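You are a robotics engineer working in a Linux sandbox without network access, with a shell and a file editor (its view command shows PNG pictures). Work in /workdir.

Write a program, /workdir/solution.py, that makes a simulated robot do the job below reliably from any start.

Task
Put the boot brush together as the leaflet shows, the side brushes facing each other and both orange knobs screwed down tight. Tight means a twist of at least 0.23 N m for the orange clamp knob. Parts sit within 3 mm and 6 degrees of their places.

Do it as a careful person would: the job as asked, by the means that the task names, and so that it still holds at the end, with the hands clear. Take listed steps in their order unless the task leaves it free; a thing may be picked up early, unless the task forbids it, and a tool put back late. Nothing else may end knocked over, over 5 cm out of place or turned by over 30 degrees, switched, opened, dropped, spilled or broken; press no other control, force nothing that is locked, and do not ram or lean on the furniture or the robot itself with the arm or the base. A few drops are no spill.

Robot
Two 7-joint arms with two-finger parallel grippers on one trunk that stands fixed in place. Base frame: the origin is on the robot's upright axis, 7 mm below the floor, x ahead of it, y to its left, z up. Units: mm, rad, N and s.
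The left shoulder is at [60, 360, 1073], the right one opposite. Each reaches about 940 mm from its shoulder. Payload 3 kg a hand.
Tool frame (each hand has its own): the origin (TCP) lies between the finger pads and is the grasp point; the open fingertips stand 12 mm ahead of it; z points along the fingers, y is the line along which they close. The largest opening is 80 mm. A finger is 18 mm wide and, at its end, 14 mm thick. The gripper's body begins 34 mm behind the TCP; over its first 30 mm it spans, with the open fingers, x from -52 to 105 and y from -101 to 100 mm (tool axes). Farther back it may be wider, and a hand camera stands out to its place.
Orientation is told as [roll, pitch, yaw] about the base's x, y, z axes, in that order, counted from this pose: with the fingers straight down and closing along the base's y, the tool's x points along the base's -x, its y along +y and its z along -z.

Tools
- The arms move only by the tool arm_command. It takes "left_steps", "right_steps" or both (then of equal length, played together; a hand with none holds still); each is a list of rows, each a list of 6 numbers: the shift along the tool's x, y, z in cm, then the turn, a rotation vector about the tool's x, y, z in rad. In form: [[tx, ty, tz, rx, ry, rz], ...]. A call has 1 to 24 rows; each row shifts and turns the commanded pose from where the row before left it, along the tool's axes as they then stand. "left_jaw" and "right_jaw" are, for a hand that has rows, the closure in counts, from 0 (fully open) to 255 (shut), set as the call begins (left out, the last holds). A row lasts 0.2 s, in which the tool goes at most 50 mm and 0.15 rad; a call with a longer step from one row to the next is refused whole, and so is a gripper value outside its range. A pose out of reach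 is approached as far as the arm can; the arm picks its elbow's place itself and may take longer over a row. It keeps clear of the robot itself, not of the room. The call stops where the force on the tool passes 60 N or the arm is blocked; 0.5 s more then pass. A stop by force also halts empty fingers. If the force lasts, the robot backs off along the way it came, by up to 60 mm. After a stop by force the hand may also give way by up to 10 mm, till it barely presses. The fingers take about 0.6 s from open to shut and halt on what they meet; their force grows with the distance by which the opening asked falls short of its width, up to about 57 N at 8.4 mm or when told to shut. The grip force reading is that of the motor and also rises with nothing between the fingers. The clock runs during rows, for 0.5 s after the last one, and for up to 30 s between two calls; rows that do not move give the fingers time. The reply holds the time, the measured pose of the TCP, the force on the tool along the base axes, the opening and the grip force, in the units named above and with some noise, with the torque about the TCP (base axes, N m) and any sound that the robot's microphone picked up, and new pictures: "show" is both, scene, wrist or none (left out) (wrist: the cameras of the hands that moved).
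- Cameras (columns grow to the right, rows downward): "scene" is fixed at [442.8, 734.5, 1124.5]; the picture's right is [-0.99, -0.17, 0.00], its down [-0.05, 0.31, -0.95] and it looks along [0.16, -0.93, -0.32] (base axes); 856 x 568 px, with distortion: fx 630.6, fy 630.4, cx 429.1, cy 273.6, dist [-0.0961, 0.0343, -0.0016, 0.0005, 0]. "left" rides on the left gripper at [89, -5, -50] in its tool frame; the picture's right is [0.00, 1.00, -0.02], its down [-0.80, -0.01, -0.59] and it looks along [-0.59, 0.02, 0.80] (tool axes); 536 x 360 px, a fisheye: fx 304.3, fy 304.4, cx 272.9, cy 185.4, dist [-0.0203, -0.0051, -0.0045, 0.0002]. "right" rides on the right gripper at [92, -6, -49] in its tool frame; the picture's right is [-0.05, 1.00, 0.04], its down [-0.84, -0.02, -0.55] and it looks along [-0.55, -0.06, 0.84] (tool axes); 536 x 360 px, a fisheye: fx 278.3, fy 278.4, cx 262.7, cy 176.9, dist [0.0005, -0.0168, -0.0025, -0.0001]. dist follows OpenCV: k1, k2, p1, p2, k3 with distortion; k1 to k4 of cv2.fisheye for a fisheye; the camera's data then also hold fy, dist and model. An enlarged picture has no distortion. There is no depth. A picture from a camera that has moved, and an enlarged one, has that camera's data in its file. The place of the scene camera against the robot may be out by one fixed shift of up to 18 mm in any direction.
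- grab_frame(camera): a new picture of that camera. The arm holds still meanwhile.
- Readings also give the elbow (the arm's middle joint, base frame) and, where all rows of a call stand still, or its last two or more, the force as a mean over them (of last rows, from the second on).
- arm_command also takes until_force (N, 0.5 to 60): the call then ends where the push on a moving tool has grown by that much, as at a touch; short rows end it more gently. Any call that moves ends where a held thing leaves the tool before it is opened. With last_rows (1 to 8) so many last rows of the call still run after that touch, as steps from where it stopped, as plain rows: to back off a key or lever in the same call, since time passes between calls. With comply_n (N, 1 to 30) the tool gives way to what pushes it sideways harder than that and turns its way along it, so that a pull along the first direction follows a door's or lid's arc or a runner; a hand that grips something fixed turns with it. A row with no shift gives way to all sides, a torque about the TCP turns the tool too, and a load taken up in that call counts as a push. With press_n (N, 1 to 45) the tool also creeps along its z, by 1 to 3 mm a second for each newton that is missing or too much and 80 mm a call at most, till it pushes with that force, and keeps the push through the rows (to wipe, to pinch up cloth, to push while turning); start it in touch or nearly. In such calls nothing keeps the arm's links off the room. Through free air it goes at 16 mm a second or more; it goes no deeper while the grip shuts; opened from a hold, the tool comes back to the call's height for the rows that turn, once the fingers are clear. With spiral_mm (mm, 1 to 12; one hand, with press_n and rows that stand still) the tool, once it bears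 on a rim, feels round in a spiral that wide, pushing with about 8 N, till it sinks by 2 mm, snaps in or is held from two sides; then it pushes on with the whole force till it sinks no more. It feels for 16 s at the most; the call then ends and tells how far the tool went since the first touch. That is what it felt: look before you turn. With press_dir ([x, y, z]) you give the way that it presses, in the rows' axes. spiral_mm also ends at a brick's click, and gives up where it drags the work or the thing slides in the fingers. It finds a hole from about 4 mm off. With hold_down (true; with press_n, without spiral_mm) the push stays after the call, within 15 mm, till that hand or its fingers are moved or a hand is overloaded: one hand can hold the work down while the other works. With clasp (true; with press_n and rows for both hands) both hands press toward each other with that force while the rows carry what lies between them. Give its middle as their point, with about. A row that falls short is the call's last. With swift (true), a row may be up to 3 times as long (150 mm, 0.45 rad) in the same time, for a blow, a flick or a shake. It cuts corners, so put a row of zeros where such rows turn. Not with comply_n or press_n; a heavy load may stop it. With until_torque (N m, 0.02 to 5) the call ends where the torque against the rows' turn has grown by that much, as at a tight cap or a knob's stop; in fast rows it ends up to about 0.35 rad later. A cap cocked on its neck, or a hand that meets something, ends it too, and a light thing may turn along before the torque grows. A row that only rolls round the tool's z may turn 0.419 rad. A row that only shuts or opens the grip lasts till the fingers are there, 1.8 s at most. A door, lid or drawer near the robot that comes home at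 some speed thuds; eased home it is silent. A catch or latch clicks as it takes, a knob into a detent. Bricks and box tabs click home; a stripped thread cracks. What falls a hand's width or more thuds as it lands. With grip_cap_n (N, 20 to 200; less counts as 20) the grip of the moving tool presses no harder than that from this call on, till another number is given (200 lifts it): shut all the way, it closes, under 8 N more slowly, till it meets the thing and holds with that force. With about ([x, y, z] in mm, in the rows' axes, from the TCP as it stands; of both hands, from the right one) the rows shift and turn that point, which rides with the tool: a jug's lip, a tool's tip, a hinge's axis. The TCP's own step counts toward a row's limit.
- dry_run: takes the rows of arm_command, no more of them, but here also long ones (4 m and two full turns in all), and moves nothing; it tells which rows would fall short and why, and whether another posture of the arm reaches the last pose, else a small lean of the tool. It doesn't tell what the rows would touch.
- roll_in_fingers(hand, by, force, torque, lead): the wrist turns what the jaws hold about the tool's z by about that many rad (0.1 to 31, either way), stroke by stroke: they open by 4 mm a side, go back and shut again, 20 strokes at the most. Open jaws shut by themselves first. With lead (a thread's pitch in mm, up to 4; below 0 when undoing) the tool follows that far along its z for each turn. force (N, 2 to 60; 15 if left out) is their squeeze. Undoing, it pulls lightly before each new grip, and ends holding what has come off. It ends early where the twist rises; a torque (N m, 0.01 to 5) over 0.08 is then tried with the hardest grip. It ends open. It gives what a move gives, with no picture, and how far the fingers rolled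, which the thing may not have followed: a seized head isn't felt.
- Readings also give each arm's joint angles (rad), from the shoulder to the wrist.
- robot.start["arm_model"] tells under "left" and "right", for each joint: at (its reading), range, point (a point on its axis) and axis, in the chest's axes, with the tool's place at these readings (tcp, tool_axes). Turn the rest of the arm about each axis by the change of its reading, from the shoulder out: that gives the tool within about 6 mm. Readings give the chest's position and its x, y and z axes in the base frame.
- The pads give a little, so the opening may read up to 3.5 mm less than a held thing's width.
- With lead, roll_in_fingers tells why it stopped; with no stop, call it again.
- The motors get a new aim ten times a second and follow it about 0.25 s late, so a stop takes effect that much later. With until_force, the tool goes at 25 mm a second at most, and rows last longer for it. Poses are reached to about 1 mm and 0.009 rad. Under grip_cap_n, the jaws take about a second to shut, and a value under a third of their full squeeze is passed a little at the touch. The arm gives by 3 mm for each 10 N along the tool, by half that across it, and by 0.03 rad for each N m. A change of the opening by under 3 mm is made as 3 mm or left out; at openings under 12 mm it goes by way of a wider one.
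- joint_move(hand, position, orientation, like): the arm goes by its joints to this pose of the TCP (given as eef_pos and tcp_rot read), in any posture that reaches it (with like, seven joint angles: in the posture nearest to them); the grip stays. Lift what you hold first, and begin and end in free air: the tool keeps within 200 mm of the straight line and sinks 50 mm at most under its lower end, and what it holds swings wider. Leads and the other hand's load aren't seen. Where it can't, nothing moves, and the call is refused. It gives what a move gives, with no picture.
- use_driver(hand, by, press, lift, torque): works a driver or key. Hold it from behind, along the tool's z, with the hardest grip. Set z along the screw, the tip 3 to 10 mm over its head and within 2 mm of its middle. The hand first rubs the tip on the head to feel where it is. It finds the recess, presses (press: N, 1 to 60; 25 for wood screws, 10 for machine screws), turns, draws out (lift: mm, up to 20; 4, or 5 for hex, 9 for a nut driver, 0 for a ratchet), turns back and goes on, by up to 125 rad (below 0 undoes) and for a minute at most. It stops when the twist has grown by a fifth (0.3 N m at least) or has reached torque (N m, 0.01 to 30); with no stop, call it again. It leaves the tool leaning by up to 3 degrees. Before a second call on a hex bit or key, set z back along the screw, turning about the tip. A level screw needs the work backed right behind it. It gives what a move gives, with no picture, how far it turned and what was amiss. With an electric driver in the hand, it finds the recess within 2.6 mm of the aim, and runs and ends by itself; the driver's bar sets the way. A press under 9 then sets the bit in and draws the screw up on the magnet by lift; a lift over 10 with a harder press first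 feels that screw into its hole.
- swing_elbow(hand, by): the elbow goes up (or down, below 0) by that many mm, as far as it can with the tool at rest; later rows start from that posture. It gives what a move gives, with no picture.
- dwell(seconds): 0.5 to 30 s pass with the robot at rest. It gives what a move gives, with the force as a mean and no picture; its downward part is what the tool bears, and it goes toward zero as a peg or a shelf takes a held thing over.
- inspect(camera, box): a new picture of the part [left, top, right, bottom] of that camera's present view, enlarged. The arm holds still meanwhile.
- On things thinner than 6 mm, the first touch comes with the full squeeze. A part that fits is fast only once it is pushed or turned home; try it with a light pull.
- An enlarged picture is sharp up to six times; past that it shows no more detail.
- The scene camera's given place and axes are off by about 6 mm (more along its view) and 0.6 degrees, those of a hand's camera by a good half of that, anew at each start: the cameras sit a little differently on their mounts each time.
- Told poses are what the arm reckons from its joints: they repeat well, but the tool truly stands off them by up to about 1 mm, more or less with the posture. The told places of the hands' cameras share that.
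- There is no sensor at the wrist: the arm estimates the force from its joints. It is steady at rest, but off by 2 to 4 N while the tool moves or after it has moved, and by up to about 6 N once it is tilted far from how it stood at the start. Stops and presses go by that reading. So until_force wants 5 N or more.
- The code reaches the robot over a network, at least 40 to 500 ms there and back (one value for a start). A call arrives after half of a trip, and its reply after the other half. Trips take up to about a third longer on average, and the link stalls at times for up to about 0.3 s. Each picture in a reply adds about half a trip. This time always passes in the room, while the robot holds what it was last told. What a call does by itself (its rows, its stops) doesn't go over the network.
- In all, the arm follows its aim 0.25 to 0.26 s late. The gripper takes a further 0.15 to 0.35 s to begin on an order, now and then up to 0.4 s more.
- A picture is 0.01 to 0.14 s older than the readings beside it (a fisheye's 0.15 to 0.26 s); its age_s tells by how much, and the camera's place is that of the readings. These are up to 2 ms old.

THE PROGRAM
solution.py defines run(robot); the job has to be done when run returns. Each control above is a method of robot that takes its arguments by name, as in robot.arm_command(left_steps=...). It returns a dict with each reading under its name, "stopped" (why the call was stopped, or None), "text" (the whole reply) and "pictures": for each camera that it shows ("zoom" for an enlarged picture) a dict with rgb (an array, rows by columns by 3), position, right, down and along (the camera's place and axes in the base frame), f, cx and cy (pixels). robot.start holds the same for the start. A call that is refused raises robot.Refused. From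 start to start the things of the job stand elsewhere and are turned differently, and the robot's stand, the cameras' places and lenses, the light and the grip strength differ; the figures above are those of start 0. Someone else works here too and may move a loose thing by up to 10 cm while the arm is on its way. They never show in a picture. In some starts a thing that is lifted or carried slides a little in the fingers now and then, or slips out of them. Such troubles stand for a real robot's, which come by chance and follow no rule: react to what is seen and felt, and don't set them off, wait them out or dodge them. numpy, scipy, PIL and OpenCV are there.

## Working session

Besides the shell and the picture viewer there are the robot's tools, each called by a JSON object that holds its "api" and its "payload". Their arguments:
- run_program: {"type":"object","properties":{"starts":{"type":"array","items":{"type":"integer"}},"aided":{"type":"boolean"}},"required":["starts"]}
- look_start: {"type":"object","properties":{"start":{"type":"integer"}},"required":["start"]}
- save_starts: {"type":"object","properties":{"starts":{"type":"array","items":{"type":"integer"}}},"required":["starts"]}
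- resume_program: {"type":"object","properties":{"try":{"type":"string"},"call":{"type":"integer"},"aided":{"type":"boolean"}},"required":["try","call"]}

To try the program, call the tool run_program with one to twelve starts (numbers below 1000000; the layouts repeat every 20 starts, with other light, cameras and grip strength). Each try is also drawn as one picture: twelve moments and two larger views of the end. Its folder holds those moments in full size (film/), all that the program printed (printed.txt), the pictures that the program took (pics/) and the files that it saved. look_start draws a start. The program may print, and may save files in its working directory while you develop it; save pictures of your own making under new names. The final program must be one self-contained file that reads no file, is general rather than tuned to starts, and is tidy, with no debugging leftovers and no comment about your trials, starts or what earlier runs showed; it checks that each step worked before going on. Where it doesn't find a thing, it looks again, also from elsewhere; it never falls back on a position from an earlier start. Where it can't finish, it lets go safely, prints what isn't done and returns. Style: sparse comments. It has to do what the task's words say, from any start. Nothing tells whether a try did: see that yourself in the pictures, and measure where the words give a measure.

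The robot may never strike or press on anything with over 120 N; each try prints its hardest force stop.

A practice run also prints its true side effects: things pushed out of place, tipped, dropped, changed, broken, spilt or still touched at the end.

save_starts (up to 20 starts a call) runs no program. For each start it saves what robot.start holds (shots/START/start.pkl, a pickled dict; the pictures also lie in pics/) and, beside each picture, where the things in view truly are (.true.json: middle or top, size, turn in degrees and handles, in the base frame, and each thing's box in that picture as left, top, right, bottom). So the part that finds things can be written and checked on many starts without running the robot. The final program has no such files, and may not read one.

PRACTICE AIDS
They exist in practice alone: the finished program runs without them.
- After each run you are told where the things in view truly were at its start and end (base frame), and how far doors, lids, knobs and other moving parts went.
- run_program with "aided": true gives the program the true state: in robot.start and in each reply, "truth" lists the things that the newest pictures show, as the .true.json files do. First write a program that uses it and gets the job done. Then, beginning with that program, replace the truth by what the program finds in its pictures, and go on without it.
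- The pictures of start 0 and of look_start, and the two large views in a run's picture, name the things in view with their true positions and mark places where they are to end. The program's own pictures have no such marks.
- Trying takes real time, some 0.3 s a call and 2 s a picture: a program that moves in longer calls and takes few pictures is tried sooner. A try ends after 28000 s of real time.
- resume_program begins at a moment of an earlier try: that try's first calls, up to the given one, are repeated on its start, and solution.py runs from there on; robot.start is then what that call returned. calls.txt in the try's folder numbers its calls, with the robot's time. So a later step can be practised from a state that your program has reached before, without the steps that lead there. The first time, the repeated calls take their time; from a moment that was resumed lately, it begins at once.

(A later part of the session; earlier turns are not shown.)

```bash
cd /workdir && ls && wc -l src/* && cat build.sh
```

```text
__pycache__
build.sh
dev.py
e1.py
e10.py
e11.py
e12.py
e13.py
e2.py
e3.py
e4.py
e5.py
e6.py
e7.py
e7h.py
e8.py
e9.py
ed.py
fit1.py
fit2.py
fit3.py
fl.sh
geo.py
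kn.py
lay.py
lg.sh
lib0.py
mont.py
off.py
ov.sh
pics
runs
sf.py
shots
solution.py
src
src_v1
start0
t1.py
t10.py
t11.py
t12.py
t13.py
t14.py
t15.py
t16.py
t17.py
t18.py
t19.py
t2.py
t20.py
t21.py
t22.py
t3.py
t4.py
t5.py
t6.py
t7.py
t8.py
t9.py
tmp
truth.py
  104 src/a_base.py
  187 src/b_shapes.py
  232 src/c_vision.py
  242 src/d_colour.py
  115 src/e_arm.py
  294 src/f_bench.py
  193 src/g_plan.py
  347 src/h_job.py
 1714 total
#!/bin/bash
cd /workdir; cat src/[a-z]_*.py > solution.py
[ "$1" = dev ] && cat dev.py $2 >> solution.py
python3 -m py_compile solution.py
```

```bash
cd /workdir && cat src/f_bench.py
```

```text
# ---------------------------------------------------------------- the workplace

ORDER = ("tread brush", "riser", "side brush", "knob")
SURVEY = [(730, 370, 0.3), (710, 130, 0.3), (590, 230, 0.45), (490, 420, 0.4)]
SURVEY_HEIGHT = 1070.0
ANY_WAY = (7, 7, 7, 0.25, 0.25, 0.25)
# How far above its seat a part may appear and still be in it; a knob is anywhere along its thread.
SEAT_PLAY = {"tread brush": 2.5, "riser": 6.0, "side brush": 4.0, "knob": 10.0}


def level_spread(part, shift=7.0, rise=0.0):
    return shift, shift, rise, 0, 0, 0.1 if max(part.high - part.low) > 80 else 0.4


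class Seat:
    def __init__(self, kind, place, yaws):
        self.kind, self.place, self.yaws, self.filled = kind, np.array(place, float), yaws, False
        self.riders = [solid.riding(flat(*place, yaws[0])) for solid in SHAPES[kind] if not solid.hollow]

    def parts(self, base):
        """The part in this seat, in each way round that fits."""
        return [Part(self.kind, base.pose @ flat(*self.place * base.scale, yaw), base.scale) for yaw in self.yaws]

    def nearest(self, base, pose):
        return max(self.parts(base), key=lambda part: part.pose[:3, 0] @ pose[:3, 0])

    def holds(self, base, part):
        error = inverse(self.nearest(base, part.pose).pose) @ part.pose
        askew = tilt_of(error) if self.kind == "knob" else norm(rotvec(error))
        return (part.kind == self.kind and askew < 0.13 and norm(error[:2, 3]) < 3
                and abs(error[2, 3]) < SEAT_PLAY[self.kind])


class Bench:
    """What is known of the table and the things on it, and how the arms get about above them."""

    def __init__(self, robot):
        self.arms = [Arm(robot, "right"), Arm(robot, "left")]
        self.base, self.room, self.ground, self.loose = None, None, None, []
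        self.table = 740.0
        self.seats = [Seat("tread brush", (0, side * POCKET_Y, PLATE), (0, np.pi)) for side in (1, -1)]
        for x, inward in ((POST_X, np.pi), (-POST_X, 0)):
            self.seats += [Seat("riser", (x, 0, PLATE), (0, np.pi)), Seat("side brush", (x, 0, PLATE + 43), (inward,)),
                           Seat("knob", (x, 0, PLATE + 75), np.arange(8) * np.pi / 4)]

    def open_seats(self, kind):
        return [seat for seat in self.seats if seat.kind == kind and not seat.filled]

    def lying(self, kind):
        return [part for part in self.loose if part.kind == kind]

    def missing(self, kind):
        return len(self.lying(kind)) < len(self.open_seats(kind))

    def mark(self, seat, filled):
        seat.filled = filled
        riders = [rider for seat in self.seats if seat.filled for rider in seat.riders]
        self.base = Part("base", self.base.pose, self.base.scale, riders)

    def parts(self, without=None):
        return [part for part in (self.base, *self.loose) if part and part is not without]

    def boxes(self, without=None):
        return [box for part in self.parts(without) for box in part.boxes()]

    def points(self, without=None):
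        fixed = self.room.obstacles if self.room else np.zeros((0, 3))
        return np.concatenate([fixed] + [part.surface() for part in self.parts(without)])

    def gap(self, arm, pose, points):
        """The room left around the hand and its load at that pose."""
        gaps = [hand_clearance(pose, arm.width, points), hand_foot(pose, arm.width) - self.table]
        if arm.held:
            load = arm.load(pose)
            gaps += [clearance(load.boxes(), points) - 8, -load.extent(-UP) - self.table - 20]
        return min(gaps)

    def travel(self, arm, goal):
        """Rises clear of everything, crosses over, and feels its way down to the goal."""
        points = self.points()
        for height in self.table + np.arange(80 if arm.held else 160, 330, 20):
            up, over = (at_height(pose, max(pose[2, 3], height)) for pose in (arm.aim, goal))
            if all(self.gap(arm, pose, points) > 14 for pose in arm.path(up, over, 15)):
                break
        if up[2, 3] > arm.aim[2, 3] + 1:
            arm.go(up, 20)
        arm.go(over, 25 if arm.held else 45)
        if over[2, 3] > goal[2, 3]:
            arm.go(goal, guard=12)

    def look(self, arm):
        view = arm.look()
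        bare = self.room.bare[::7] if self.room else grid((400, -300, self.table), (760, 300, self.table), 15)
        classify(view, bare, self.boxes())
        return view

    def look_at(self, arm, point, turn):
        """A view of the point with the wrist turned so far from the middle of its range."""
        points = self.points()
        for height in self.table + np.arange(165, 330, 30):
            pose = tool_pose((*point[:2], height), arm.easy_yaw(point) + turn) @ frame((40, 0, 0))
            inward = unit((arm.shoulder - pose[:3, 3]) * [1, 1, 0])
            pose = frame(inward * max(0, 20 - arm.spare_reach(pose))) @ pose
            if self.gap(arm, pose, points) > 15:
                break
        self.travel(arm, pose)
        return self.look(arm)

    def look_around(self, point, arm=None):
        """Three close views of the point from different sides."""
        arm = arm or min(self.arms, key=lambda arm: norm(arm.shoulder - point))
        self.make_way(arm)
        turn = np.copysign(2.1, arm.wrist_turn(arm.pose))
        return [self.look_at(arm, point, angle) for angle in (turn, 0, -turn)]

    def survey_pose(self, arm, x, y, pitch):
        return tool_pose((x, y * arm.sign, SURVEY_HEIGHT), pitch=pitch)

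    def park(self, arm):
        rest = self.survey_pose(arm, *SURVEY[-1])
        if norm((arm.pose - rest)[:3, 3]) > 60:
            self.travel(arm, rest)

    def make_way(self, arm):
        self.park(self.arms[self.arms.index(arm) - 1])

    def sweep(self, shift):
        """Views of the whole table from high up."""
        views = []
        for arm in self.arms:
            self.make_way(arm)
            for x, y, pitch in SURVEY:
                self.travel(arm, self.survey_pose(arm, x + shift[0], y + shift[1], pitch))
                if arm.width < 75:
                    arm.jaw(80)
                views.append(self.look(arm))
        return views

    def survey(self, shift):
        """Looks over the whole table and brings everything up to date."""
        views = self.sweep(shift)
        if self.ground is None:
            self.discover(views)
        else:
            fits = [self.recheck(part, views) for part in self.loose]
            self.loose = [fit.part for fit in fits if fit.support > 0.7]
            if not self.track_base(views, 12):
                self.refind_base(views)
        for kind in ORDER:
            while self.missing(kind) and self.hunt(kind, views):
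                pass
        self.room = Room(views, self.table, self.parts())
        if not any(map(self.missing, ORDER)):
            self.ground = self.room.open_ground(self.table)

    def discover(self, views):
        """Measures the base, the cameras and the room, and finds the parts that stand upright."""
        self.base, self.room, self.loose = None, None, []
        self.find_base(views)
        self.room = Room(views, self.table, self.parts())
        self.measure_base(views)
        plan, allowed = Plan(views), ndimage.binary_dilation(self.room.top, iterations=3)
        for kind in ORDER:
            guesses = plan.candidates(Part(kind, np.eye(4), self.base.scale), self.table, allowed)
            fits = [(score, self.recheck(guess, views)) for score, guess in guesses]
            fits.sort(key=lambda item: -item[0] - item[1].support)
            found = [fit.part for score, fit in fits if fit.support > 0.75 and score + fit.support > 1.25]
            self.loose += found[:len(self.open_seats(kind))]
        self.room = Room(views, self.table, self.parts())
        self.ground = self.room.open_ground(self.table + 70)

    def find_base(self, views):
        def rough(some):
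            for _, guess in Plan(some).candidates(Part("base", np.eye(4), 0.96), self.table, True)[:2]:
                fit = Fit(guess, some, (10, 10, 16, 0, 0, 0.09, 0.05))
                if fit.support > 0.6:
                    return fit
            raise Failed("the base is not in sight")

        for arm in self.arms:
            arm.camera_error = np.eye(4)
        first, second = (rough([view for view in views if view.arm is arm]) for arm in self.arms)
        if first.part.pose[:3, 0] @ second.part.pose[:3, 0] < 0:
            second = Fit(second.part.turned(UP * np.pi), second.views, (1, 1, 1, 0, 0, 0.01))
        if norm(first.part.centre - second.part.centre) > 40:
            raise Failed("the views of the base disagree")
        self.base = calibrate(first.part, first.outlines + second.outlines, views)
        self.table = self.base.pose[2, 3]

    def measure_base(self, views):
        close = [view for arm in self.arms[::-1] for view in self.look_around(self.base.centre, arm)]
        for reach, touch in ((10, False), (2, True)):
            fits = [Fit(self.base, [view], np.array([1, 1, 1, 0.001, 0.001, 0.0025]) * reach) for view in views + close]
            outlines = [outline for fit in fits if fit.support > 0.6 for outline in fit.outlines]
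            self.base = calibrate(self.base, outlines, views + close, self.touch_rim() if touch else None)
            self.table = self.base.pose[2, 3]
            if sum(Fit(self.base, [view], (0.5, 0.5, 0, 0, 0, 0)).support < 0.5 for view in close) > 1:
                raise Failed("the views of the base disagree")

    def touch_rim(self):
        """Feels the height of the rib between the base's pockets."""
        points, rim = self.points(), self.table + RIM * self.base.scale
        poses = [tool_pose((*self.base.centre[:2], rim + SHUT_FINGERTIP), yaw_of(self.base.pose) + turn)
                 for turn in np.arange(0.5, 4) * np.pi / 2]
        ways = [(arm, pose) for arm in self.arms for pose in poses
                if arm.reaches(pose) and hand_clearance(raised(pose, 8), 0, points) > 6]
        if not ways:
            return None
        arm, pose = min(ways, key=lambda way: norm((way[0].pose - way[1]) * [50, 50, 50, 1]))
        self.make_way(arm)
        arm.jaw(0)
        self.travel(arm, raised(pose, 10))
        touched = arm.move(raised(pose, -10), 1, guard=6)
        height = arm.press(5) if touched else None
        arm.go(at_height(arm.aim, self.table + 160), 20)
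        arm.jaw(80)
        if not touched or not self.track_base([arm.look()]):
            raise Failed("the base is not where it was")
        return height - SHUT_FINGERTIP

    def track_base(self, views, reach=5.0, boxes=()):
        """Updates the base's place if the views show it about where it was."""
        others = [*self.boxes(self.base), *boxes]
        fit = refit(self.base, views, (1.5, 1.5, 0, 0, 0, 0.01), (reach, reach, 0, 0, 0, reach / 120), others)
        if fit.support > 0.6 and fit.visible >= 25:
            self.base = fit.part
        return fit.support > 0.6 or fit.visible < 25

    def refind_base(self, views):
        """Looks for the base anywhere; of its two ways round, the fitted parts or else the smaller turn decide."""
        before, plan = self.base, Plan(views)
        for _, guess in plan.candidates(before, self.table, True, 0.1):
            ways = [guess, guess.turned(UP * np.pi)]
            self.base = max(ways, key=lambda way: plan.likeness(way)[cell_of(way.centre)]
                            + 0.02 * way.pose[:3, 0] @ before.pose[:3, 0])
            if self.track_base(views, 20) and self.track_base(views):
                return
        self.base = before
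        raise Failed("the base is not in sight")

    def recheck(self, part, views):
        level = part.pose[2, :3] @ part.top > 0.999
        return Fit(part, views, level_spread(part) if level else ANY_WAY, self.boxes(part))

    def sits(self, seat, views):
        """Whether the views show a part in the open seat."""
        seated = seat.parts(self.base)[0]
        fit = refit(seated, views, level_spread(seated, 1.5, 2), level_spread(seated, 5, 6), self.boxes())
        merit = Search(seated, views, self.parts(), self.table).merit(fit.part)
        return fit.support > 0.45 and merit > 0 and seat.holds(self.base, fit.part)

    def hunt(self, kind, views):
        """Finds a part that may be in a seat, or lie anywhere and on any face."""
        self.room = Room(views, self.table, self.parts())
        search = Search(Part(kind, np.eye(4), self.base.scale), views, self.parts(), self.table)
        for seat in self.open_seats(kind):
            seated = seat.parts(self.base)[0]
            if kind != "knob" and search.merit(seated) > -0.1 and self.sits(seat, self.look_around(seated.centre)):
                self.mark(seat, True)
                return True
        guesses = [search.refine(spot) for spot in search.spots(self.ground)]
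        allowed = ndimage.binary_dilation(self.ground, iterations=3)
        fits = [(merit, best_fit(guess, views, ANY_WAY, self.boxes())) for merit, guess in guesses
                if allowed[cell_of(guess.centre)]]
        fits.sort(key=lambda item: -item[0] - item[1].support)
        return any(merit + fit.support > 0.8 and self.examine(fit.part) for merit, fit in fits[:2])

    def examine(self, guess):
        """Takes a close look at where a part should be, and notes it if it is there."""
        views = self.look_around(guess.centre)
        search = Search(guess, views, self.parts(), self.table)
        fits = [best_fit(part, views, ANY_WAY, self.boxes()) for part in (guess, search.refine(guess.centre)[1])]
        fit = max(fits, key=lambda fit: fit.support + search.merit(fit.part))
        if fit.support < 0.73 or search.merit(fit.part) < 0.1:
            return False
        part = self.settle(fit.part, views)
        for seat in self.open_seats(part.kind):
            if part.kind != "knob" and seat.holds(self.base, part):
                self.mark(seat, True)
                return True
        self.loose.append(part)
        return True

    def settle(self, part, views):
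        """Takes a part that is nearly level, or nearly on the table, to be just that."""
        if part.pose[2, :3] @ part.top < 0.993:
            return part
        level = part.levelled()
        if -level.extent(-UP) < self.table + 4:
            level = level.resting(*level.centre[:2], self.table)
        fit = self.recheck(level, views)
        return fit.part if fit.support > 0.7 else part
```

```bash
cd /workdir && cat src/a_base.py src/b_shapes.py src/e_arm.py
```

```text
"""Assembles the boot brush: tread brushes, risers, side brushes, then the two clamp knobs."""
import itertools

import cv2
import numpy as np
from scipy import ndimage
from scipy.optimize import least_squares
from scipy.spatial.transform import Rotation

UP = np.array([0.0, 0.0, 1.0])
DOWN = np.diag([-1.0, 1.0, -1.0])
FINGERTIP, SHUT_FINGERTIP = 12.0, 13.4


class Failed(Exception):
    """A step did not work; it may be tried again."""


# ---------------------------------------------------------------- geometry

def norm(v):
    return float(np.linalg.norm(v))


def unit(v):
    return v / (np.linalg.norm(v, axis=-1, keepdims=True) + 1e-12)


def wrap(angle, period=2 * np.pi):
    return (angle + period / 2) % period - period / 2


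def rot(vector):
    return cv2.Rodrigues(np.asarray(vector, float))[0]


def rotvec(matrix):
    return Rotation.from_matrix(matrix[:3, :3]).as_rotvec()


def frame(position=(0, 0, 0), axes=np.eye(3)):
    pose = np.eye(4)
    pose[:3, :3], pose[:3, 3] = axes, position
    return pose


def flat(x, y, z, yaw=0.0):
    return frame((x, y, z), rot(UP * yaw))


def inverse(pose):
    return frame(-pose[:3, :3].T @ pose[:3, 3], pose[:3, :3].T)


def apply(pose, points):
    return np.asarray(points, float) @ pose[:3, :3].T + pose[:3, 3]


def raised(pose, height):
    return frame(UP * height) @ pose


def at_height(pose, z):
    return raised(pose, z - pose[2, 3])


def nudge(step):
    return frame(step[:3], rot(step[3:6]))


def yaw_of(pose):
    return np.arctan2(pose[1, 0], pose[0, 0])


def tilt_of(pose):
    return np.arccos(np.clip(pose[2, 2], -1, 1))


def swing(start, end):
    """The shortest turn from one direction to another, as a rotation vector."""
    axis = np.cross(start, end)
    return unit(axis) * np.arctan2(norm(axis), start @ end)


def tool_pose(position, yaw=0.0, pitch=0.0, roll=0.0):
    return frame(position, Rotation.from_euler("xyz", [roll, pitch, yaw]).as_matrix() @ DOWN)


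def lean_and_yaw(pose):
    """Splits a tool's orientation into its lean from straight down and its turn about itself."""
    lean = swing(-UP, pose[:3, 2])
    return lean, yaw_of(rot(-lean) @ pose[:3, :3] @ DOWN)


def lean_of(pose):
    return np.pi - tilt_of(pose)


def backed_off(pose, height):
    """The tool's pose drawn up by that height in the plane of its pads."""
    way = UP - pose[2, 1] * pose[:3, 1]
    return frame(way * height / way[2]) @ pose


# ---------------------------------------------------------------- shapes

class Solid:
    """An upright prism with rounded edges, or a hole of that shape."""

    def __init__(self, material, size, foot=0.0, centre=(0, 0), bevel=0.0, corners=4, fuzz=0.5):
        self.material, self.bevel, self.fuzz = material, bevel, fuzz
        self.hollow = hollow = material == "hole"
        half = np.array(size[:2]) / 2
        self.low, self.high = np.r_[centre - half, foot], np.r_[centre + half, foot + size[2]]
        half = half + (bevel if hollow else -bevel)
        if corners == 4:
            ring = np.array([[1, 1], [-1, 1], [-1, -1], [1, -1]]) * half
        else:
            angles = np.arange(corners) * 2 * np.pi / corners
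            ring = np.c_[np.cos(angles), np.sin(angles)] * half
        ring = np.c_[(ring[::-1] if hollow else ring) + centre, np.zeros(corners)]
        bottom, top = ring + UP * (foot + bevel), ring + UP * (self.high[2] - bevel)
        self.corners = np.r_[bottom, top]
        sides = unit(np.cross(ring - np.roll(ring, 1, axis=0), UP))
        self.faces = np.r_[[UP, -UP], sides]
        lines = []
        for i in range(corners):
            lines += [(top[i - 1], top[i], sides[i], UP), (bottom[i - 1], bottom[i], sides[i], -UP)]
            if not hollow:
                lines.append((bottom[i - 1], top[i - 1], sides[i], sides[i - 1]))
        # One row a sample: point, direction and the normals of the two faces that meet there.
        self.edges = np.array([(a + (b - a) * t, unit(b - a), m, n) for a, b, m, n in lines
                               for t in np.linspace(0, 1, int(norm(b - a) ** 0.65) + 2)[1:-1]])

    def riding(self, place):
        """A copy that rides loosely on the base, so that its edges tell nothing of the base's place."""
        centre = apply(place, (self.low + self.high) / 2)[:2]
        rider = Solid(self.material, self.high - self.low, self.low[2] + place[2, 3], centre, fuzz=3)
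        rider.edges = rider.edges[:0]
        return rider


def grid(low, high, spacing):
    axes = [np.linspace(a, b, int(np.ceil((b - a) / spacing)) + 1) for a, b in zip(low, high)]
    return np.stack(np.meshgrid(*axes, indexing="ij"), -1).reshape(-1, len(axes))


def shell(low, high, spacing):
    points = grid(low, high, spacing)
    return points[(np.isclose(points, low) | np.isclose(points, high)).any(1)]


# Proportions of the kit in mm; its true scale is measured at the base.
PLATE, RIM, SHOULDER, STUD = 12.0, 17.0, 84.5, 99.0
POST_X, POCKET_Y = 95.0, 33.0
SHAPES = {
    "base": [Solid("green", (240, 131.8, PLATE - 3), 3, bevel=1.5),
             Solid("green", (152, 123, RIM - PLATE), PLATE, fuzz=-0.1),
             Solid("hole", (142.3, 46.3, RIM - PLATE), PLATE, (0, POCKET_Y)),
             Solid("hole", (142.3, 46.3, RIM - PLATE), PLATE, (0, -POCKET_Y)),
             Solid("post", (13, 13, STUD - PLATE), PLATE, (POST_X, 0), fuzz=2.5),
             Solid("post", (13, 13, STUD - PLATE), PLATE, (-POST_X, 0), fuzz=2.5)],
    "tread brush": [Solid("wood", (140, 44, 18), bevel=1.5), Solid("straw", (132, 38, 22), 18, fuzz=2.5)],
    "riser": [Solid("black", (30, 44, 43), bevel=1), Solid("hole", (14.8, 14.8, 43), bevel=1)],
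    "side brush": [Solid("wood", (30, 120, 32), bevel=1.5), Solid("bristle", (26, 114, 28), 2, (28, 0)),
                   Solid("hole", (14.8, 14.8, 32), bevel=1)],
    "knob": [Solid("orange", (34, 34, 12), 5, corners=8), Solid("collar", (23, 23, 5), corners=12, fuzz=-0.1),
             Solid("hole", (8.8, 8.8, 17), corners=12)],
}
BRUSHES, REVERSIBLE = ("tread brush", "side brush"), ("riser", "side brush")


class Part:
    def __init__(self, kind, pose, scale, riders=()):
        self.kind, self.pose, self.scale, self.riders = kind, pose, scale, list(riders)
        self.solids = [s for s in SHAPES[kind] if not s.hollow] + self.riders
        self.faces = self.solids[0].faces
        self.low = np.min([s.low for s in self.solids], axis=0) * scale
        self.high = np.max([s.high for s in self.solids], axis=0) * scale

    def at(self, pose, scale=None):
        return Part(self.kind, pose, scale or self.scale, self.riders)

    @property
    def centre(self):
        return apply(self.pose, (self.low + self.high) / 2)

    @property
    def top(self):
        """The normal, in the part's own axes, of the face that lies uppermost."""
        return self.faces[(self.faces @ self.pose[2, :3]).argmax()]

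    @property
    def upright(self):
        return self.top[2] > 0.5

    def boxes(self, margin=0.0):
        return [(self.pose, s.low * self.scale - margin, s.high * self.scale + margin) for s in self.solids]

    def surface(self):
        return np.concatenate([apply(pose, shell(low, high, 8)) for pose, low, high in self.boxes()])

    def corners(self):
        return [apply(self.pose, s.corners * self.scale) for s in self.solids]

    def extent(self, direction):
        return max((c @ direction).max() + s.bevel * self.scale for c, s in zip(self.corners(), self.solids))

    def resting(self, x, y, z):
        """The part with its middle over x, y and its lowest point at z."""
        return self.at(frame(np.array([x, y, z]) - [*self.centre[:2], -self.extent(-UP)]) @ self.pose)

    def posed(self, centre, axes):
        return self.at(frame(centre, axes) @ frame(-(self.low + self.high) / 2))

    def turned(self, vector):
        return self.posed(self.centre, rot(vector) @ self.pose[:3, :3])

    def levelled(self, top=None):
        return self.turned(swing(self.pose[:3, :3] @ (self.top if top is None else top), UP))

    def lookalikes(self):
        """The poses that share this one's outline, each named the way up that is nearest to upright."""
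        parts = [self, self.turned(self.pose[:3, 0] * np.pi / 2)] if self.kind == "riser" else [self]
        return [p.turned(p.pose[:3, 0] * np.pi) if p.kind in REVERSIBLE and p.pose[2, 2] < 0 else p for p in parts]


def hand_boxes(pose, width):
    """Fingertips, finger roots, body, camera and the housing opposite the camera."""
    w = width / 2
    limits = [((-9, w, -9), (9, w + 15, FINGERTIP)), ((-9, -w - 15, -9), (9, -w, FINGERTIP)),
              ((-10, w + 6, -19), (10, w + 21, -9)), ((-10, -w - 21, -19), (10, -w - 6, -9)),
              ((-11, w + 10, -35), (11, w + 27, -19)), ((-11, -w - 27, -35), (11, -w - 10, -19)),
              ((-24, -102, -60), (24, 102, -34)), ((-32, -103, -110), (32, 103, -60)),
              ((72, -22, -95), (116, 18, -50)), ((-55, -25, -95), (-24, 25, -48))]
    return [(pose, np.array(low, float), np.array(high, float)) for low, high in limits]


def first_hit(eye, points, box, margin=0.0):
    """At what share of the way from the eye to each point the box begins; infinite where it is missed."""
    pose, low, high = box
    back = inverse(pose)
    origin = apply(back, eye)
    rays = apply(back, points) - origin + 1e-9
    a, b = (low - margin - origin) / rays, (high + margin - origin) / rays
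    enter, leave = np.minimum(a, b).max(-1), np.maximum(a, b).min(-1)
    return np.where((enter < leave) & (enter > 0), enter, np.inf)


def screened(eye, points, boxes, margin):
    hidden = np.zeros(len(points), bool)
    for box in boxes:
        hidden |= first_hit(eye, points, box, margin) < 1
    return hidden


def box_distance(points, boxes):
    nearest = np.full(len(points), np.inf)
    for pose, low, high in boxes:
        local = apply(inverse(pose), points)
        beyond = np.maximum(low - local, local - high)
        distance = np.linalg.norm(np.maximum(beyond, 0), axis=1) + np.minimum(beyond.max(1), 0)
        nearest = np.minimum(nearest, distance)
    return nearest


def clearance(boxes, points):
    """The gap, up to 50 mm, between the points and boxes that share one pose."""
    local = apply(inverse(boxes[0][0]), points)
    low, high = np.min([box[1] for box in boxes], axis=0), np.max([box[2] for box in boxes], axis=0)
    near = ((local > low - 50) & (local < high + 50)).all(1)
    return box_distance(points[near], boxes).min(initial=50.0)


# The wrist joint may stand anywhere on a circle behind the hand.
WRIST_BACK, WRIST_OUT, WRIST_RADIUS = 207.0, 88.0, 60.0


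def hand_clearance(pose, width, points):
    x, y, z = apply(inverse(pose), points).T
    wrist = np.hypot(np.maximum(np.hypot(x, y) - WRIST_OUT, 0), z + WRIST_BACK) - WRIST_RADIUS
    return wrist.min(initial=clearance(hand_boxes(pose, width), points))


def hand_foot(pose, width):
    """The height of the lowest point of hand and wrist."""
    up = pose[2, :3]
    wrist = -WRIST_BACK * up[2] - WRIST_OUT * norm(up[:2]) - WRIST_RADIUS
    return pose[2, 3] + min(wrist, *(np.minimum(low * up, high * up).sum() for _, low, high in hand_boxes(pose, width)))


# ---------------------------------------------------------------- arms

STILL = [0.0] * 6
ARM_GIVE = 0.63
WRIST_RANGE = 2.55


def rows_through(poses):
    steps = [inverse(a) @ b for a, b in zip(poses, poses[1:])]
    return [np.r_[step[:3, 3] / 10, rotvec(step)].tolist() for step in steps]


class Arm:
    def __init__(self, robot, side):
        self.robot, self.side = robot, side
        self.sign = 1 if side == "left" else -1
        self.shoulder = np.array([60.0, 360.0 * self.sign, 1073.0])
        self.camera_error = np.eye(4)
        self.held, self.held_width = None, 0.0
        self.read(robot.start)
        self.aim, self.trust = self.pose, 1
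        self.mount = inverse(self.pose) @ self.look().told

    def read(self, reply):
        self.pose = tool_pose(reply[f"{self.side}_eef_pos"], *reply[f"{self.side}_tcp_rot"][::-1])
        self.width = reply[f"{self.side}_grip_width"]
        self.force = np.array(reply[f"{self.side}_ft_force"])
        self.twist = -np.array(reply[f"{self.side}_ft_torque"]) @ self.pose[:3, 2]

    def look(self):
        return View(self.robot.grab_frame(camera=self.side)["pictures"][self.side], self)

    def heading(self, point):
        return np.arctan2(point[1] - self.shoulder[1], point[0] - self.shoulder[0])

    def easy_yaw(self, point):
        return self.heading(point) - self.sign * np.pi / 4

    def wrist_turn(self, pose):
        """How far the last joint stands from the middle of its range."""
        return wrap(lean_and_yaw(pose)[1] - self.easy_yaw(pose[:3, 3]))

    def spare_reach(self, pose):
        x, y, z = apply(inverse(pose), self.shoulder)
        return 710 - np.hypot(np.hypot(x, y) - WRIST_OUT, z + WRIST_BACK)

    def reaches(self, pose):
        return (0 < self.spare_reach(pose) < 500 and self.sign * pose[1, 3] > -170
                and abs(self.wrist_turn(pose)) < WRIST_RANGE - lean_of(pose))

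    def path(self, start, goal, step):
        """Poses along a straight line, turning the way that the wrist allows."""
        a, b = (np.r_[p[:3, 3], lean_and_yaw(p)[0], self.easy_yaw(p[:3, 3]) + self.wrist_turn(p)]
                for p in (start, goal))
        count = int(max(norm((b - a)[:3]) / step, norm((b - a)[3:]) / 0.12)) + 2
        return [frame(c[:3], rot(c[3:6]) @ rot(UP * c[6]) @ DOWN) for c in np.linspace(a, b, count)]

    def command(self, rows, **options):
        reply = self.robot.arm_command(**{f"{self.side}_steps": rows}, **options)
        self.read(reply)
        for row in rows:
            self.aim = self.aim @ nudge(np.multiply(row, [10, 10, 10, 1, 1, 1]))
        if reply["stopped"]:
            self.aim, self.trust = self.pose, 1
        elif "press_n" in options:
            self.aim, self.trust = at_height(self.aim, self.pose[2, 3] - ARM_GIVE * self.force[2]), 1
        return reply["stopped"]

    def move(self, goal, step=40.0, guard=None):
        """Goes straight to the goal; tells why it stopped short, if it did."""
        rows = rows_through(self.path(self.aim, goal, step)) + [STILL]
        for first in range(0, len(rows), 24):
            stopped = self.command(rows[first:first + 24], **({"until_force": guard} if guard else {}))
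            if self.held and self.width < self.held_width - 2:
                raise Failed(f"the {self.held.kind} slipped out of the fingers")
            if stopped:
                return stopped
            error = inverse(self.aim) @ self.pose
            if norm(error[:3, 3]) > 7 + ARM_GIVE * (guard or 0) or norm(rotvec(error)) > 0.06:
                self.aim, self.trust = self.pose, 1
                raise Failed(f"the {self.side} arm fell short of its goal")
        # The commanded pose is never reported, so it is averaged from the measured ones.
        self.trust = min(self.trust + 1, 4)
        self.aim = self.aim @ nudge(np.r_[error[:3, 3], rotvec(error)] / self.trust)
        return None

    def go(self, goal, step=40.0, guard=None):
        stopped = self.move(goal, step, guard)
        if stopped:
            raise Failed(stopped)

    def press(self, force, spiral=0):
        """Presses straight down, maybe feeling round for an opening; gives the height reached."""
        options = {"spiral_mm": spiral} if spiral else {}
        self.command([STILL] * 5, press_n=force, press_dir=(-self.aim[2, :3]).tolist(), **options)
        return self.pose[2, 3]

    def jaw(self, width):
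        self.command([STILL], **{f"{self.side}_jaw": int(np.clip(255 * (1 - width / 80), 0, 255))})

    def grip(self):
        """Shuts hard to line the part up, then slackens, since a hard grip may shoot a slipping part away."""
        self.jaw(0)
        self.held_width = self.width
        self.jaw(self.width - 3)

    def ease(self):
        """Takes off the push that a press leaves behind."""
        self.press(1)

    def load(self, pose):
        """The held part with the tool at that pose."""
        return self.held.at(pose @ self.held.pose)
```

```bash
cd /workdir && cat src/g_plan.py
```

```text
# ---------------------------------------------------------------- choosing grasps

# How far under its top an upright part is gripped, and the height of its foot when it first meets its seat.
GRIP_DEPTH = {"tread brush": 18.5, "riser": 6.0, "side brush": 12.0, "knob": 1.0}
ENTRY = {"tread brush": RIM, "riser": STUD, "side brush": STUD, "knob": STUD}
PALM = 31.0


class Grasp:
    def __init__(self, arm, part, pose, width, cost=0.0):
        self.arm, self.part, self.pose, self.width, self.cost = arm, part, pose, width, cost
        self.grip = inverse(pose) @ part.pose
        self.opening = min(80.0, width + 7 + 50 * abs(self.grip[1, :3] @ part.top))

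    @property
    def square(self):
        return self.grip[2, 2] < -0.995

    def holding(self, part):
        """The tool's pose when the part is there."""
        return part.pose @ inverse(self.grip)


class Move:
    """A grasp and where it puts the part: into a seat, or on the table, maybe to tip over with that face on top."""

    def __init__(self, grasp, target, seat=None, face=None):
        self.grasp, self.target, self.seat, self.face = grasp, target, seat, face


def lowest_on(seated, grip, table):
    """The tool's pose when it has put the part into its seat as far as the posts let it."""
    pose = seated.pose @ inverse(grip)
    if seated.kind == "riser":
        return at_height(pose, max(pose[2, 3], table + STUD * seated.scale - PALM + 25 * norm(pose[:2, 2])))
    return pose


class Planner:
    def __init__(self, bench):
        self.bench, self.mishaps = bench, []

    def grasps(self, part, plain=False):
        """Ways to take the part that are in reach and touch nothing else, best first."""
        points, own = self.bench.points(part), part.surface()
        points = points[np.linalg.norm(points - part.centre, axis=1) < 340]
        top = part.pose[:3, :3] @ part.top
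        depth = (GRIP_DEPTH[part.kind] if part.upright else 10) * part.scale
        centre = part.centre + top * (part.extent(top) - part.centre @ top - depth)
        pitches = (0, 0.25, -0.25, 0.5, -0.5) + (() if part.upright else (0.7, -0.7, 0.85, -0.85))
        found = []
        for across in part.faces[np.abs(part.faces @ part.top) < 0.1] @ part.pose[:3, :3].T:
            along = np.cross(top, across)
            length, width = (part.extent(way) + part.extent(-way) for way in (along, across))
            shifts = [s for s in (0, 15, -15, 30, -30, 45, -45) if abs(s) < max(1, length / 2 - 15)]
            variants = list(itertools.product(shifts, pitches, (0, 0.15, -0.15))) if width < 70 else []
            for shift, pitch, roll in variants[:1] if plain else variants:
                pose = frame(centre, np.c_[along, across, -top]) @ nudge([shift, 0, 0, 0, pitch, 0])
                pose = pose @ nudge([0, 0, 0, roll, 0, 0])
                lift = max(0, self.bench.table + 2.5 - hand_foot(pose, Grasp(None, part, pose, width).opening + 12))
                cost = 0.2 * abs(shift) - 0.08 * shift + 16 * abs(pitch) + 60 * abs(roll)
                ways = [Grasp(arm, part, raised(pose, lift), width, cost) for arm in self.bench.arms]
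                found += [g for g in ways if lift < depth + 5 and g.arm.reaches(g.pose) and self.rate(g, points)
                          and clearance(hand_boxes(pose, width)[6:], own) > 2]
        return sorted(found, key=lambda grasp: grasp.cost)

    def rate(self, grasp, points):
        """Adds what speaks against the grasp to its cost, and tells whether there is room for it."""
        arm, pose = grasp.arm, grasp.pose
        room = hand_clearance(pose, grasp.opening, points)
        grasp.opening = min(80.0, grasp.opening + np.clip(room, 0, 12))
        way = inverse(arm.pose) @ pose
        grasp.cost += (max(0, 12 - room) + 0.2 * max(0, 15 - arm.spare_reach(pose)) - arm.sign * pose[1, 3] / 100
                       + min(3, norm((pose - arm.pose)[:2, 3]) / 20) + norm(rotvec(way)))
        grasp.cost += 8 * sum(arm is old.arm and norm((pose - old.pose) * [60, 60, 60, 1]) < 14 for old in self.mishaps)
        return room > 1

    def direct(self, grasps, seats):
        """The best grasp from which the part can go straight into one of the seats."""
        best, least, base = None, np.inf, self.bench.base
        for grasp in grasps:
            if not grasp.square or grasp.cost >= least:
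                continue
            points = self.bench.points(grasp.part)
            for seat in [seat for seat in seats if seat.holds(base, grasp.part)] or seats:
                for seated in seat.parts(base):
                    pose = lowest_on(seated, grasp.grip, self.bench.table)
                    if not grasp.arm.reaches(pose):
                        continue
                    room = hand_clearance(pose, grasp.width + 5, points)
                    cost = grasp.cost + max(0, 3 - room) + 0.2 * max(0, 25 - grasp.arm.spare_reach(pose))
                    if seat.kind == "knob":
                        cost += WRIST_RANGE - grasp.arm.wrist_turn(pose)
                    if room > -1 and cost < least:
                        best, least = Move(grasp, seated, seat), cost
        return best

    def free_places(self, part, turns, margin=24, without=None):
        """Bare places on the table for the part, nearest first."""
        inner = ndimage.binary_erosion(self.bench.room.top, iterations=int(margin / CELL) - 2)
        points = self.bench.points(without)
        turned = [part.turned(UP * turn) for turn in turns]
        spots = grid((400, -360), (760, 360), 24)
        for spot in spots[np.argsort(np.linalg.norm(spots - part.centre[:2], axis=1))]:
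            for moved in (way.resting(*spot, self.bench.table) for way in turned):
                if inner[cell_of(np.concatenate(moved.corners()))].all() and clearance(moved.boxes(), points) > margin:
                    yield moved

    def can_set_down(self, grasp, moved):
        pose, width = grasp.holding(moved), grasp.width + 16
        return (grasp.arm.reaches(pose) and hand_foot(pose, width) > self.bench.table + 1
                and hand_clearance(pose, width, self.bench.points(grasp.part)) > 8)

    def relay(self, part, grasps, seats):
        """A move to a place on the table from where the part can go on to a seat."""
        chosen = [g for arm in self.bench.arms for g in [g for g in grasps if g.arm is arm][:4]]
        for moved in self.free_places(part.levelled(), np.array([0, 1, -1, 2, -2, 4]) * np.pi / 4) if chosen else ():
            grasp = min((g for g in chosen if self.can_set_down(g, moved)), key=lambda g: g.cost, default=None)
            if grasp and (not seats or self.direct(self.grasps(moved, plain=True), seats)):
                return Move(grasp, moved)
        return None

    def tipping(self, grasp, face):
        """The part turned as far toward having that face on top as the hand can follow it, and what that costs."""
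        part, table = grasp.part, self.bench.table
        level, back = part.levelled(face), unit(swing(UP, part.pose[:3, :3] @ face))
        ways = []
        for short in np.arange(0, 1.05, 0.06):
            tipped = level.turned(back * short).resting(*part.centre[:2], table)
            drop = max(0, table + 2.5 - hand_foot(grasp.holding(tipped), grasp.width + 16))
            if drop < 12 and lean_of(grasp.holding(tipped)) < 0.9:
                ways.append((grasp.cost + 100 * short + 1.5 * drop + 3 * (tipped.centre[2] - table), tipped, drop))
        return min(ways, key=lambda way: way[0], default=None)

    def turn_over(self, part, grasps):
        """A move that lets the part go on an edge, so that it tips a quarter turn nearer to upright."""
        faces = part.faces[np.abs(part.faces @ part.top) < 0.1]
        worth = np.abs(faces[:, 2]) if part.kind in REVERSIBLE else faces[:, 2]
        ways = [(self.tipping(grasp, face), grasp, face) for grasp in grasps[:150]
                for face in faces[worth > worth.max() - 0.1]]
        ways = sorted((way for way in ways if way[0]), key=lambda way: way[0][0])
        for ((_, tipped, drop), grasp, face), margin in itertools.product(ways[:8], (40, 20)):
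            for moved in self.free_places(tipped, np.array([0, 1, -1, 2, -2, 3, -3, 4]) * np.pi / 4, margin, part):
                moved = moved.at(raised(moved.pose, drop))
                if self.can_set_down(grasp, moved):
                    return Move(grasp, moved, face=face)
        return None

    def next_move(self, parts, seats):
        """Serves the seats, beginning with any part that lies on the base, and clears away neighbours if need be."""
        parts = [part for part in parts if clearance(self.bench.base.boxes(), part.surface()) < 2] or parts
        grasps = {part: self.grasps(part) for part in parts}
        easy = [grasp for ways in grasps.values() for grasp in ways if grasp.cost < ways[0].cost + 8]
        move = self.direct(sorted(easy, key=lambda grasp: grasp.cost), seats)
        for part, ways in grasps.items():
            if part.upright:
                move = move or self.relay(part, ways, seats) or self.direct(ways, seats)
        for part, ways in grasps.items():
            if not part.upright:
                move = move or self.turn_over(part, ways)
        for part in parts:
            for other in sorted(self.bench.loose, key=lambda p: norm(p.centre - part.centre))[1:4]:
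                if clearance(part.boxes(), other.surface()) < 22:
                    move = move or self.relay(other, self.grasps(other), [])
        if not move:
            raise Failed(f"no way to take the {parts[0].kind}")
        return move

    def post_reach(self, base):
        """Spare reach of the better arm at the worse post."""
        tips = apply(base.pose, np.array([[POST_X, 0, STUD], [-POST_X, 0, STUD]]) * base.scale)
        return min(max(arm.spare_reach(tool_pose(tip)) for arm in self.bench.arms if arm.sign * tip[1] > -150)
                   for tip in tips)

    def base_move(self):
        """A grasp on a post and the shortest slide of the base that brings both posts within reach."""
        base = self.bench.base
        points, moves = self.bench.points(base), []
        for shift in sorted(grid((-44, -44, 0), (44, 44, 0), 4), key=norm):
            moved = base.at(frame(shift) @ base.pose)
            if norm(shift) < 45 and self.post_reach(moved) > 4 and clearance(moved.boxes(), points) > 4:
                moves.append(moved)
        if not moves:
            raise Failed("a post is out of reach")
        moved = max(moves, key=lambda move: min(self.post_reach(move), 14))
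        for x, quarter, arm in itertools.product((POST_X, -POST_X), (0, 2, 1, 3), self.bench.arms):
            pose = base.pose @ tool_pose(np.array([x, 0, SHOULDER - 10]) * base.scale, quarter * np.pi / 2)
            grasp = Grasp(arm, base, pose, 13 * base.scale)
            if arm.reaches(pose) and self.rate(grasp, points) and self.can_set_down(grasp, moved):
                return Move(grasp, moved)
        raise Failed("a post is out of reach")
```

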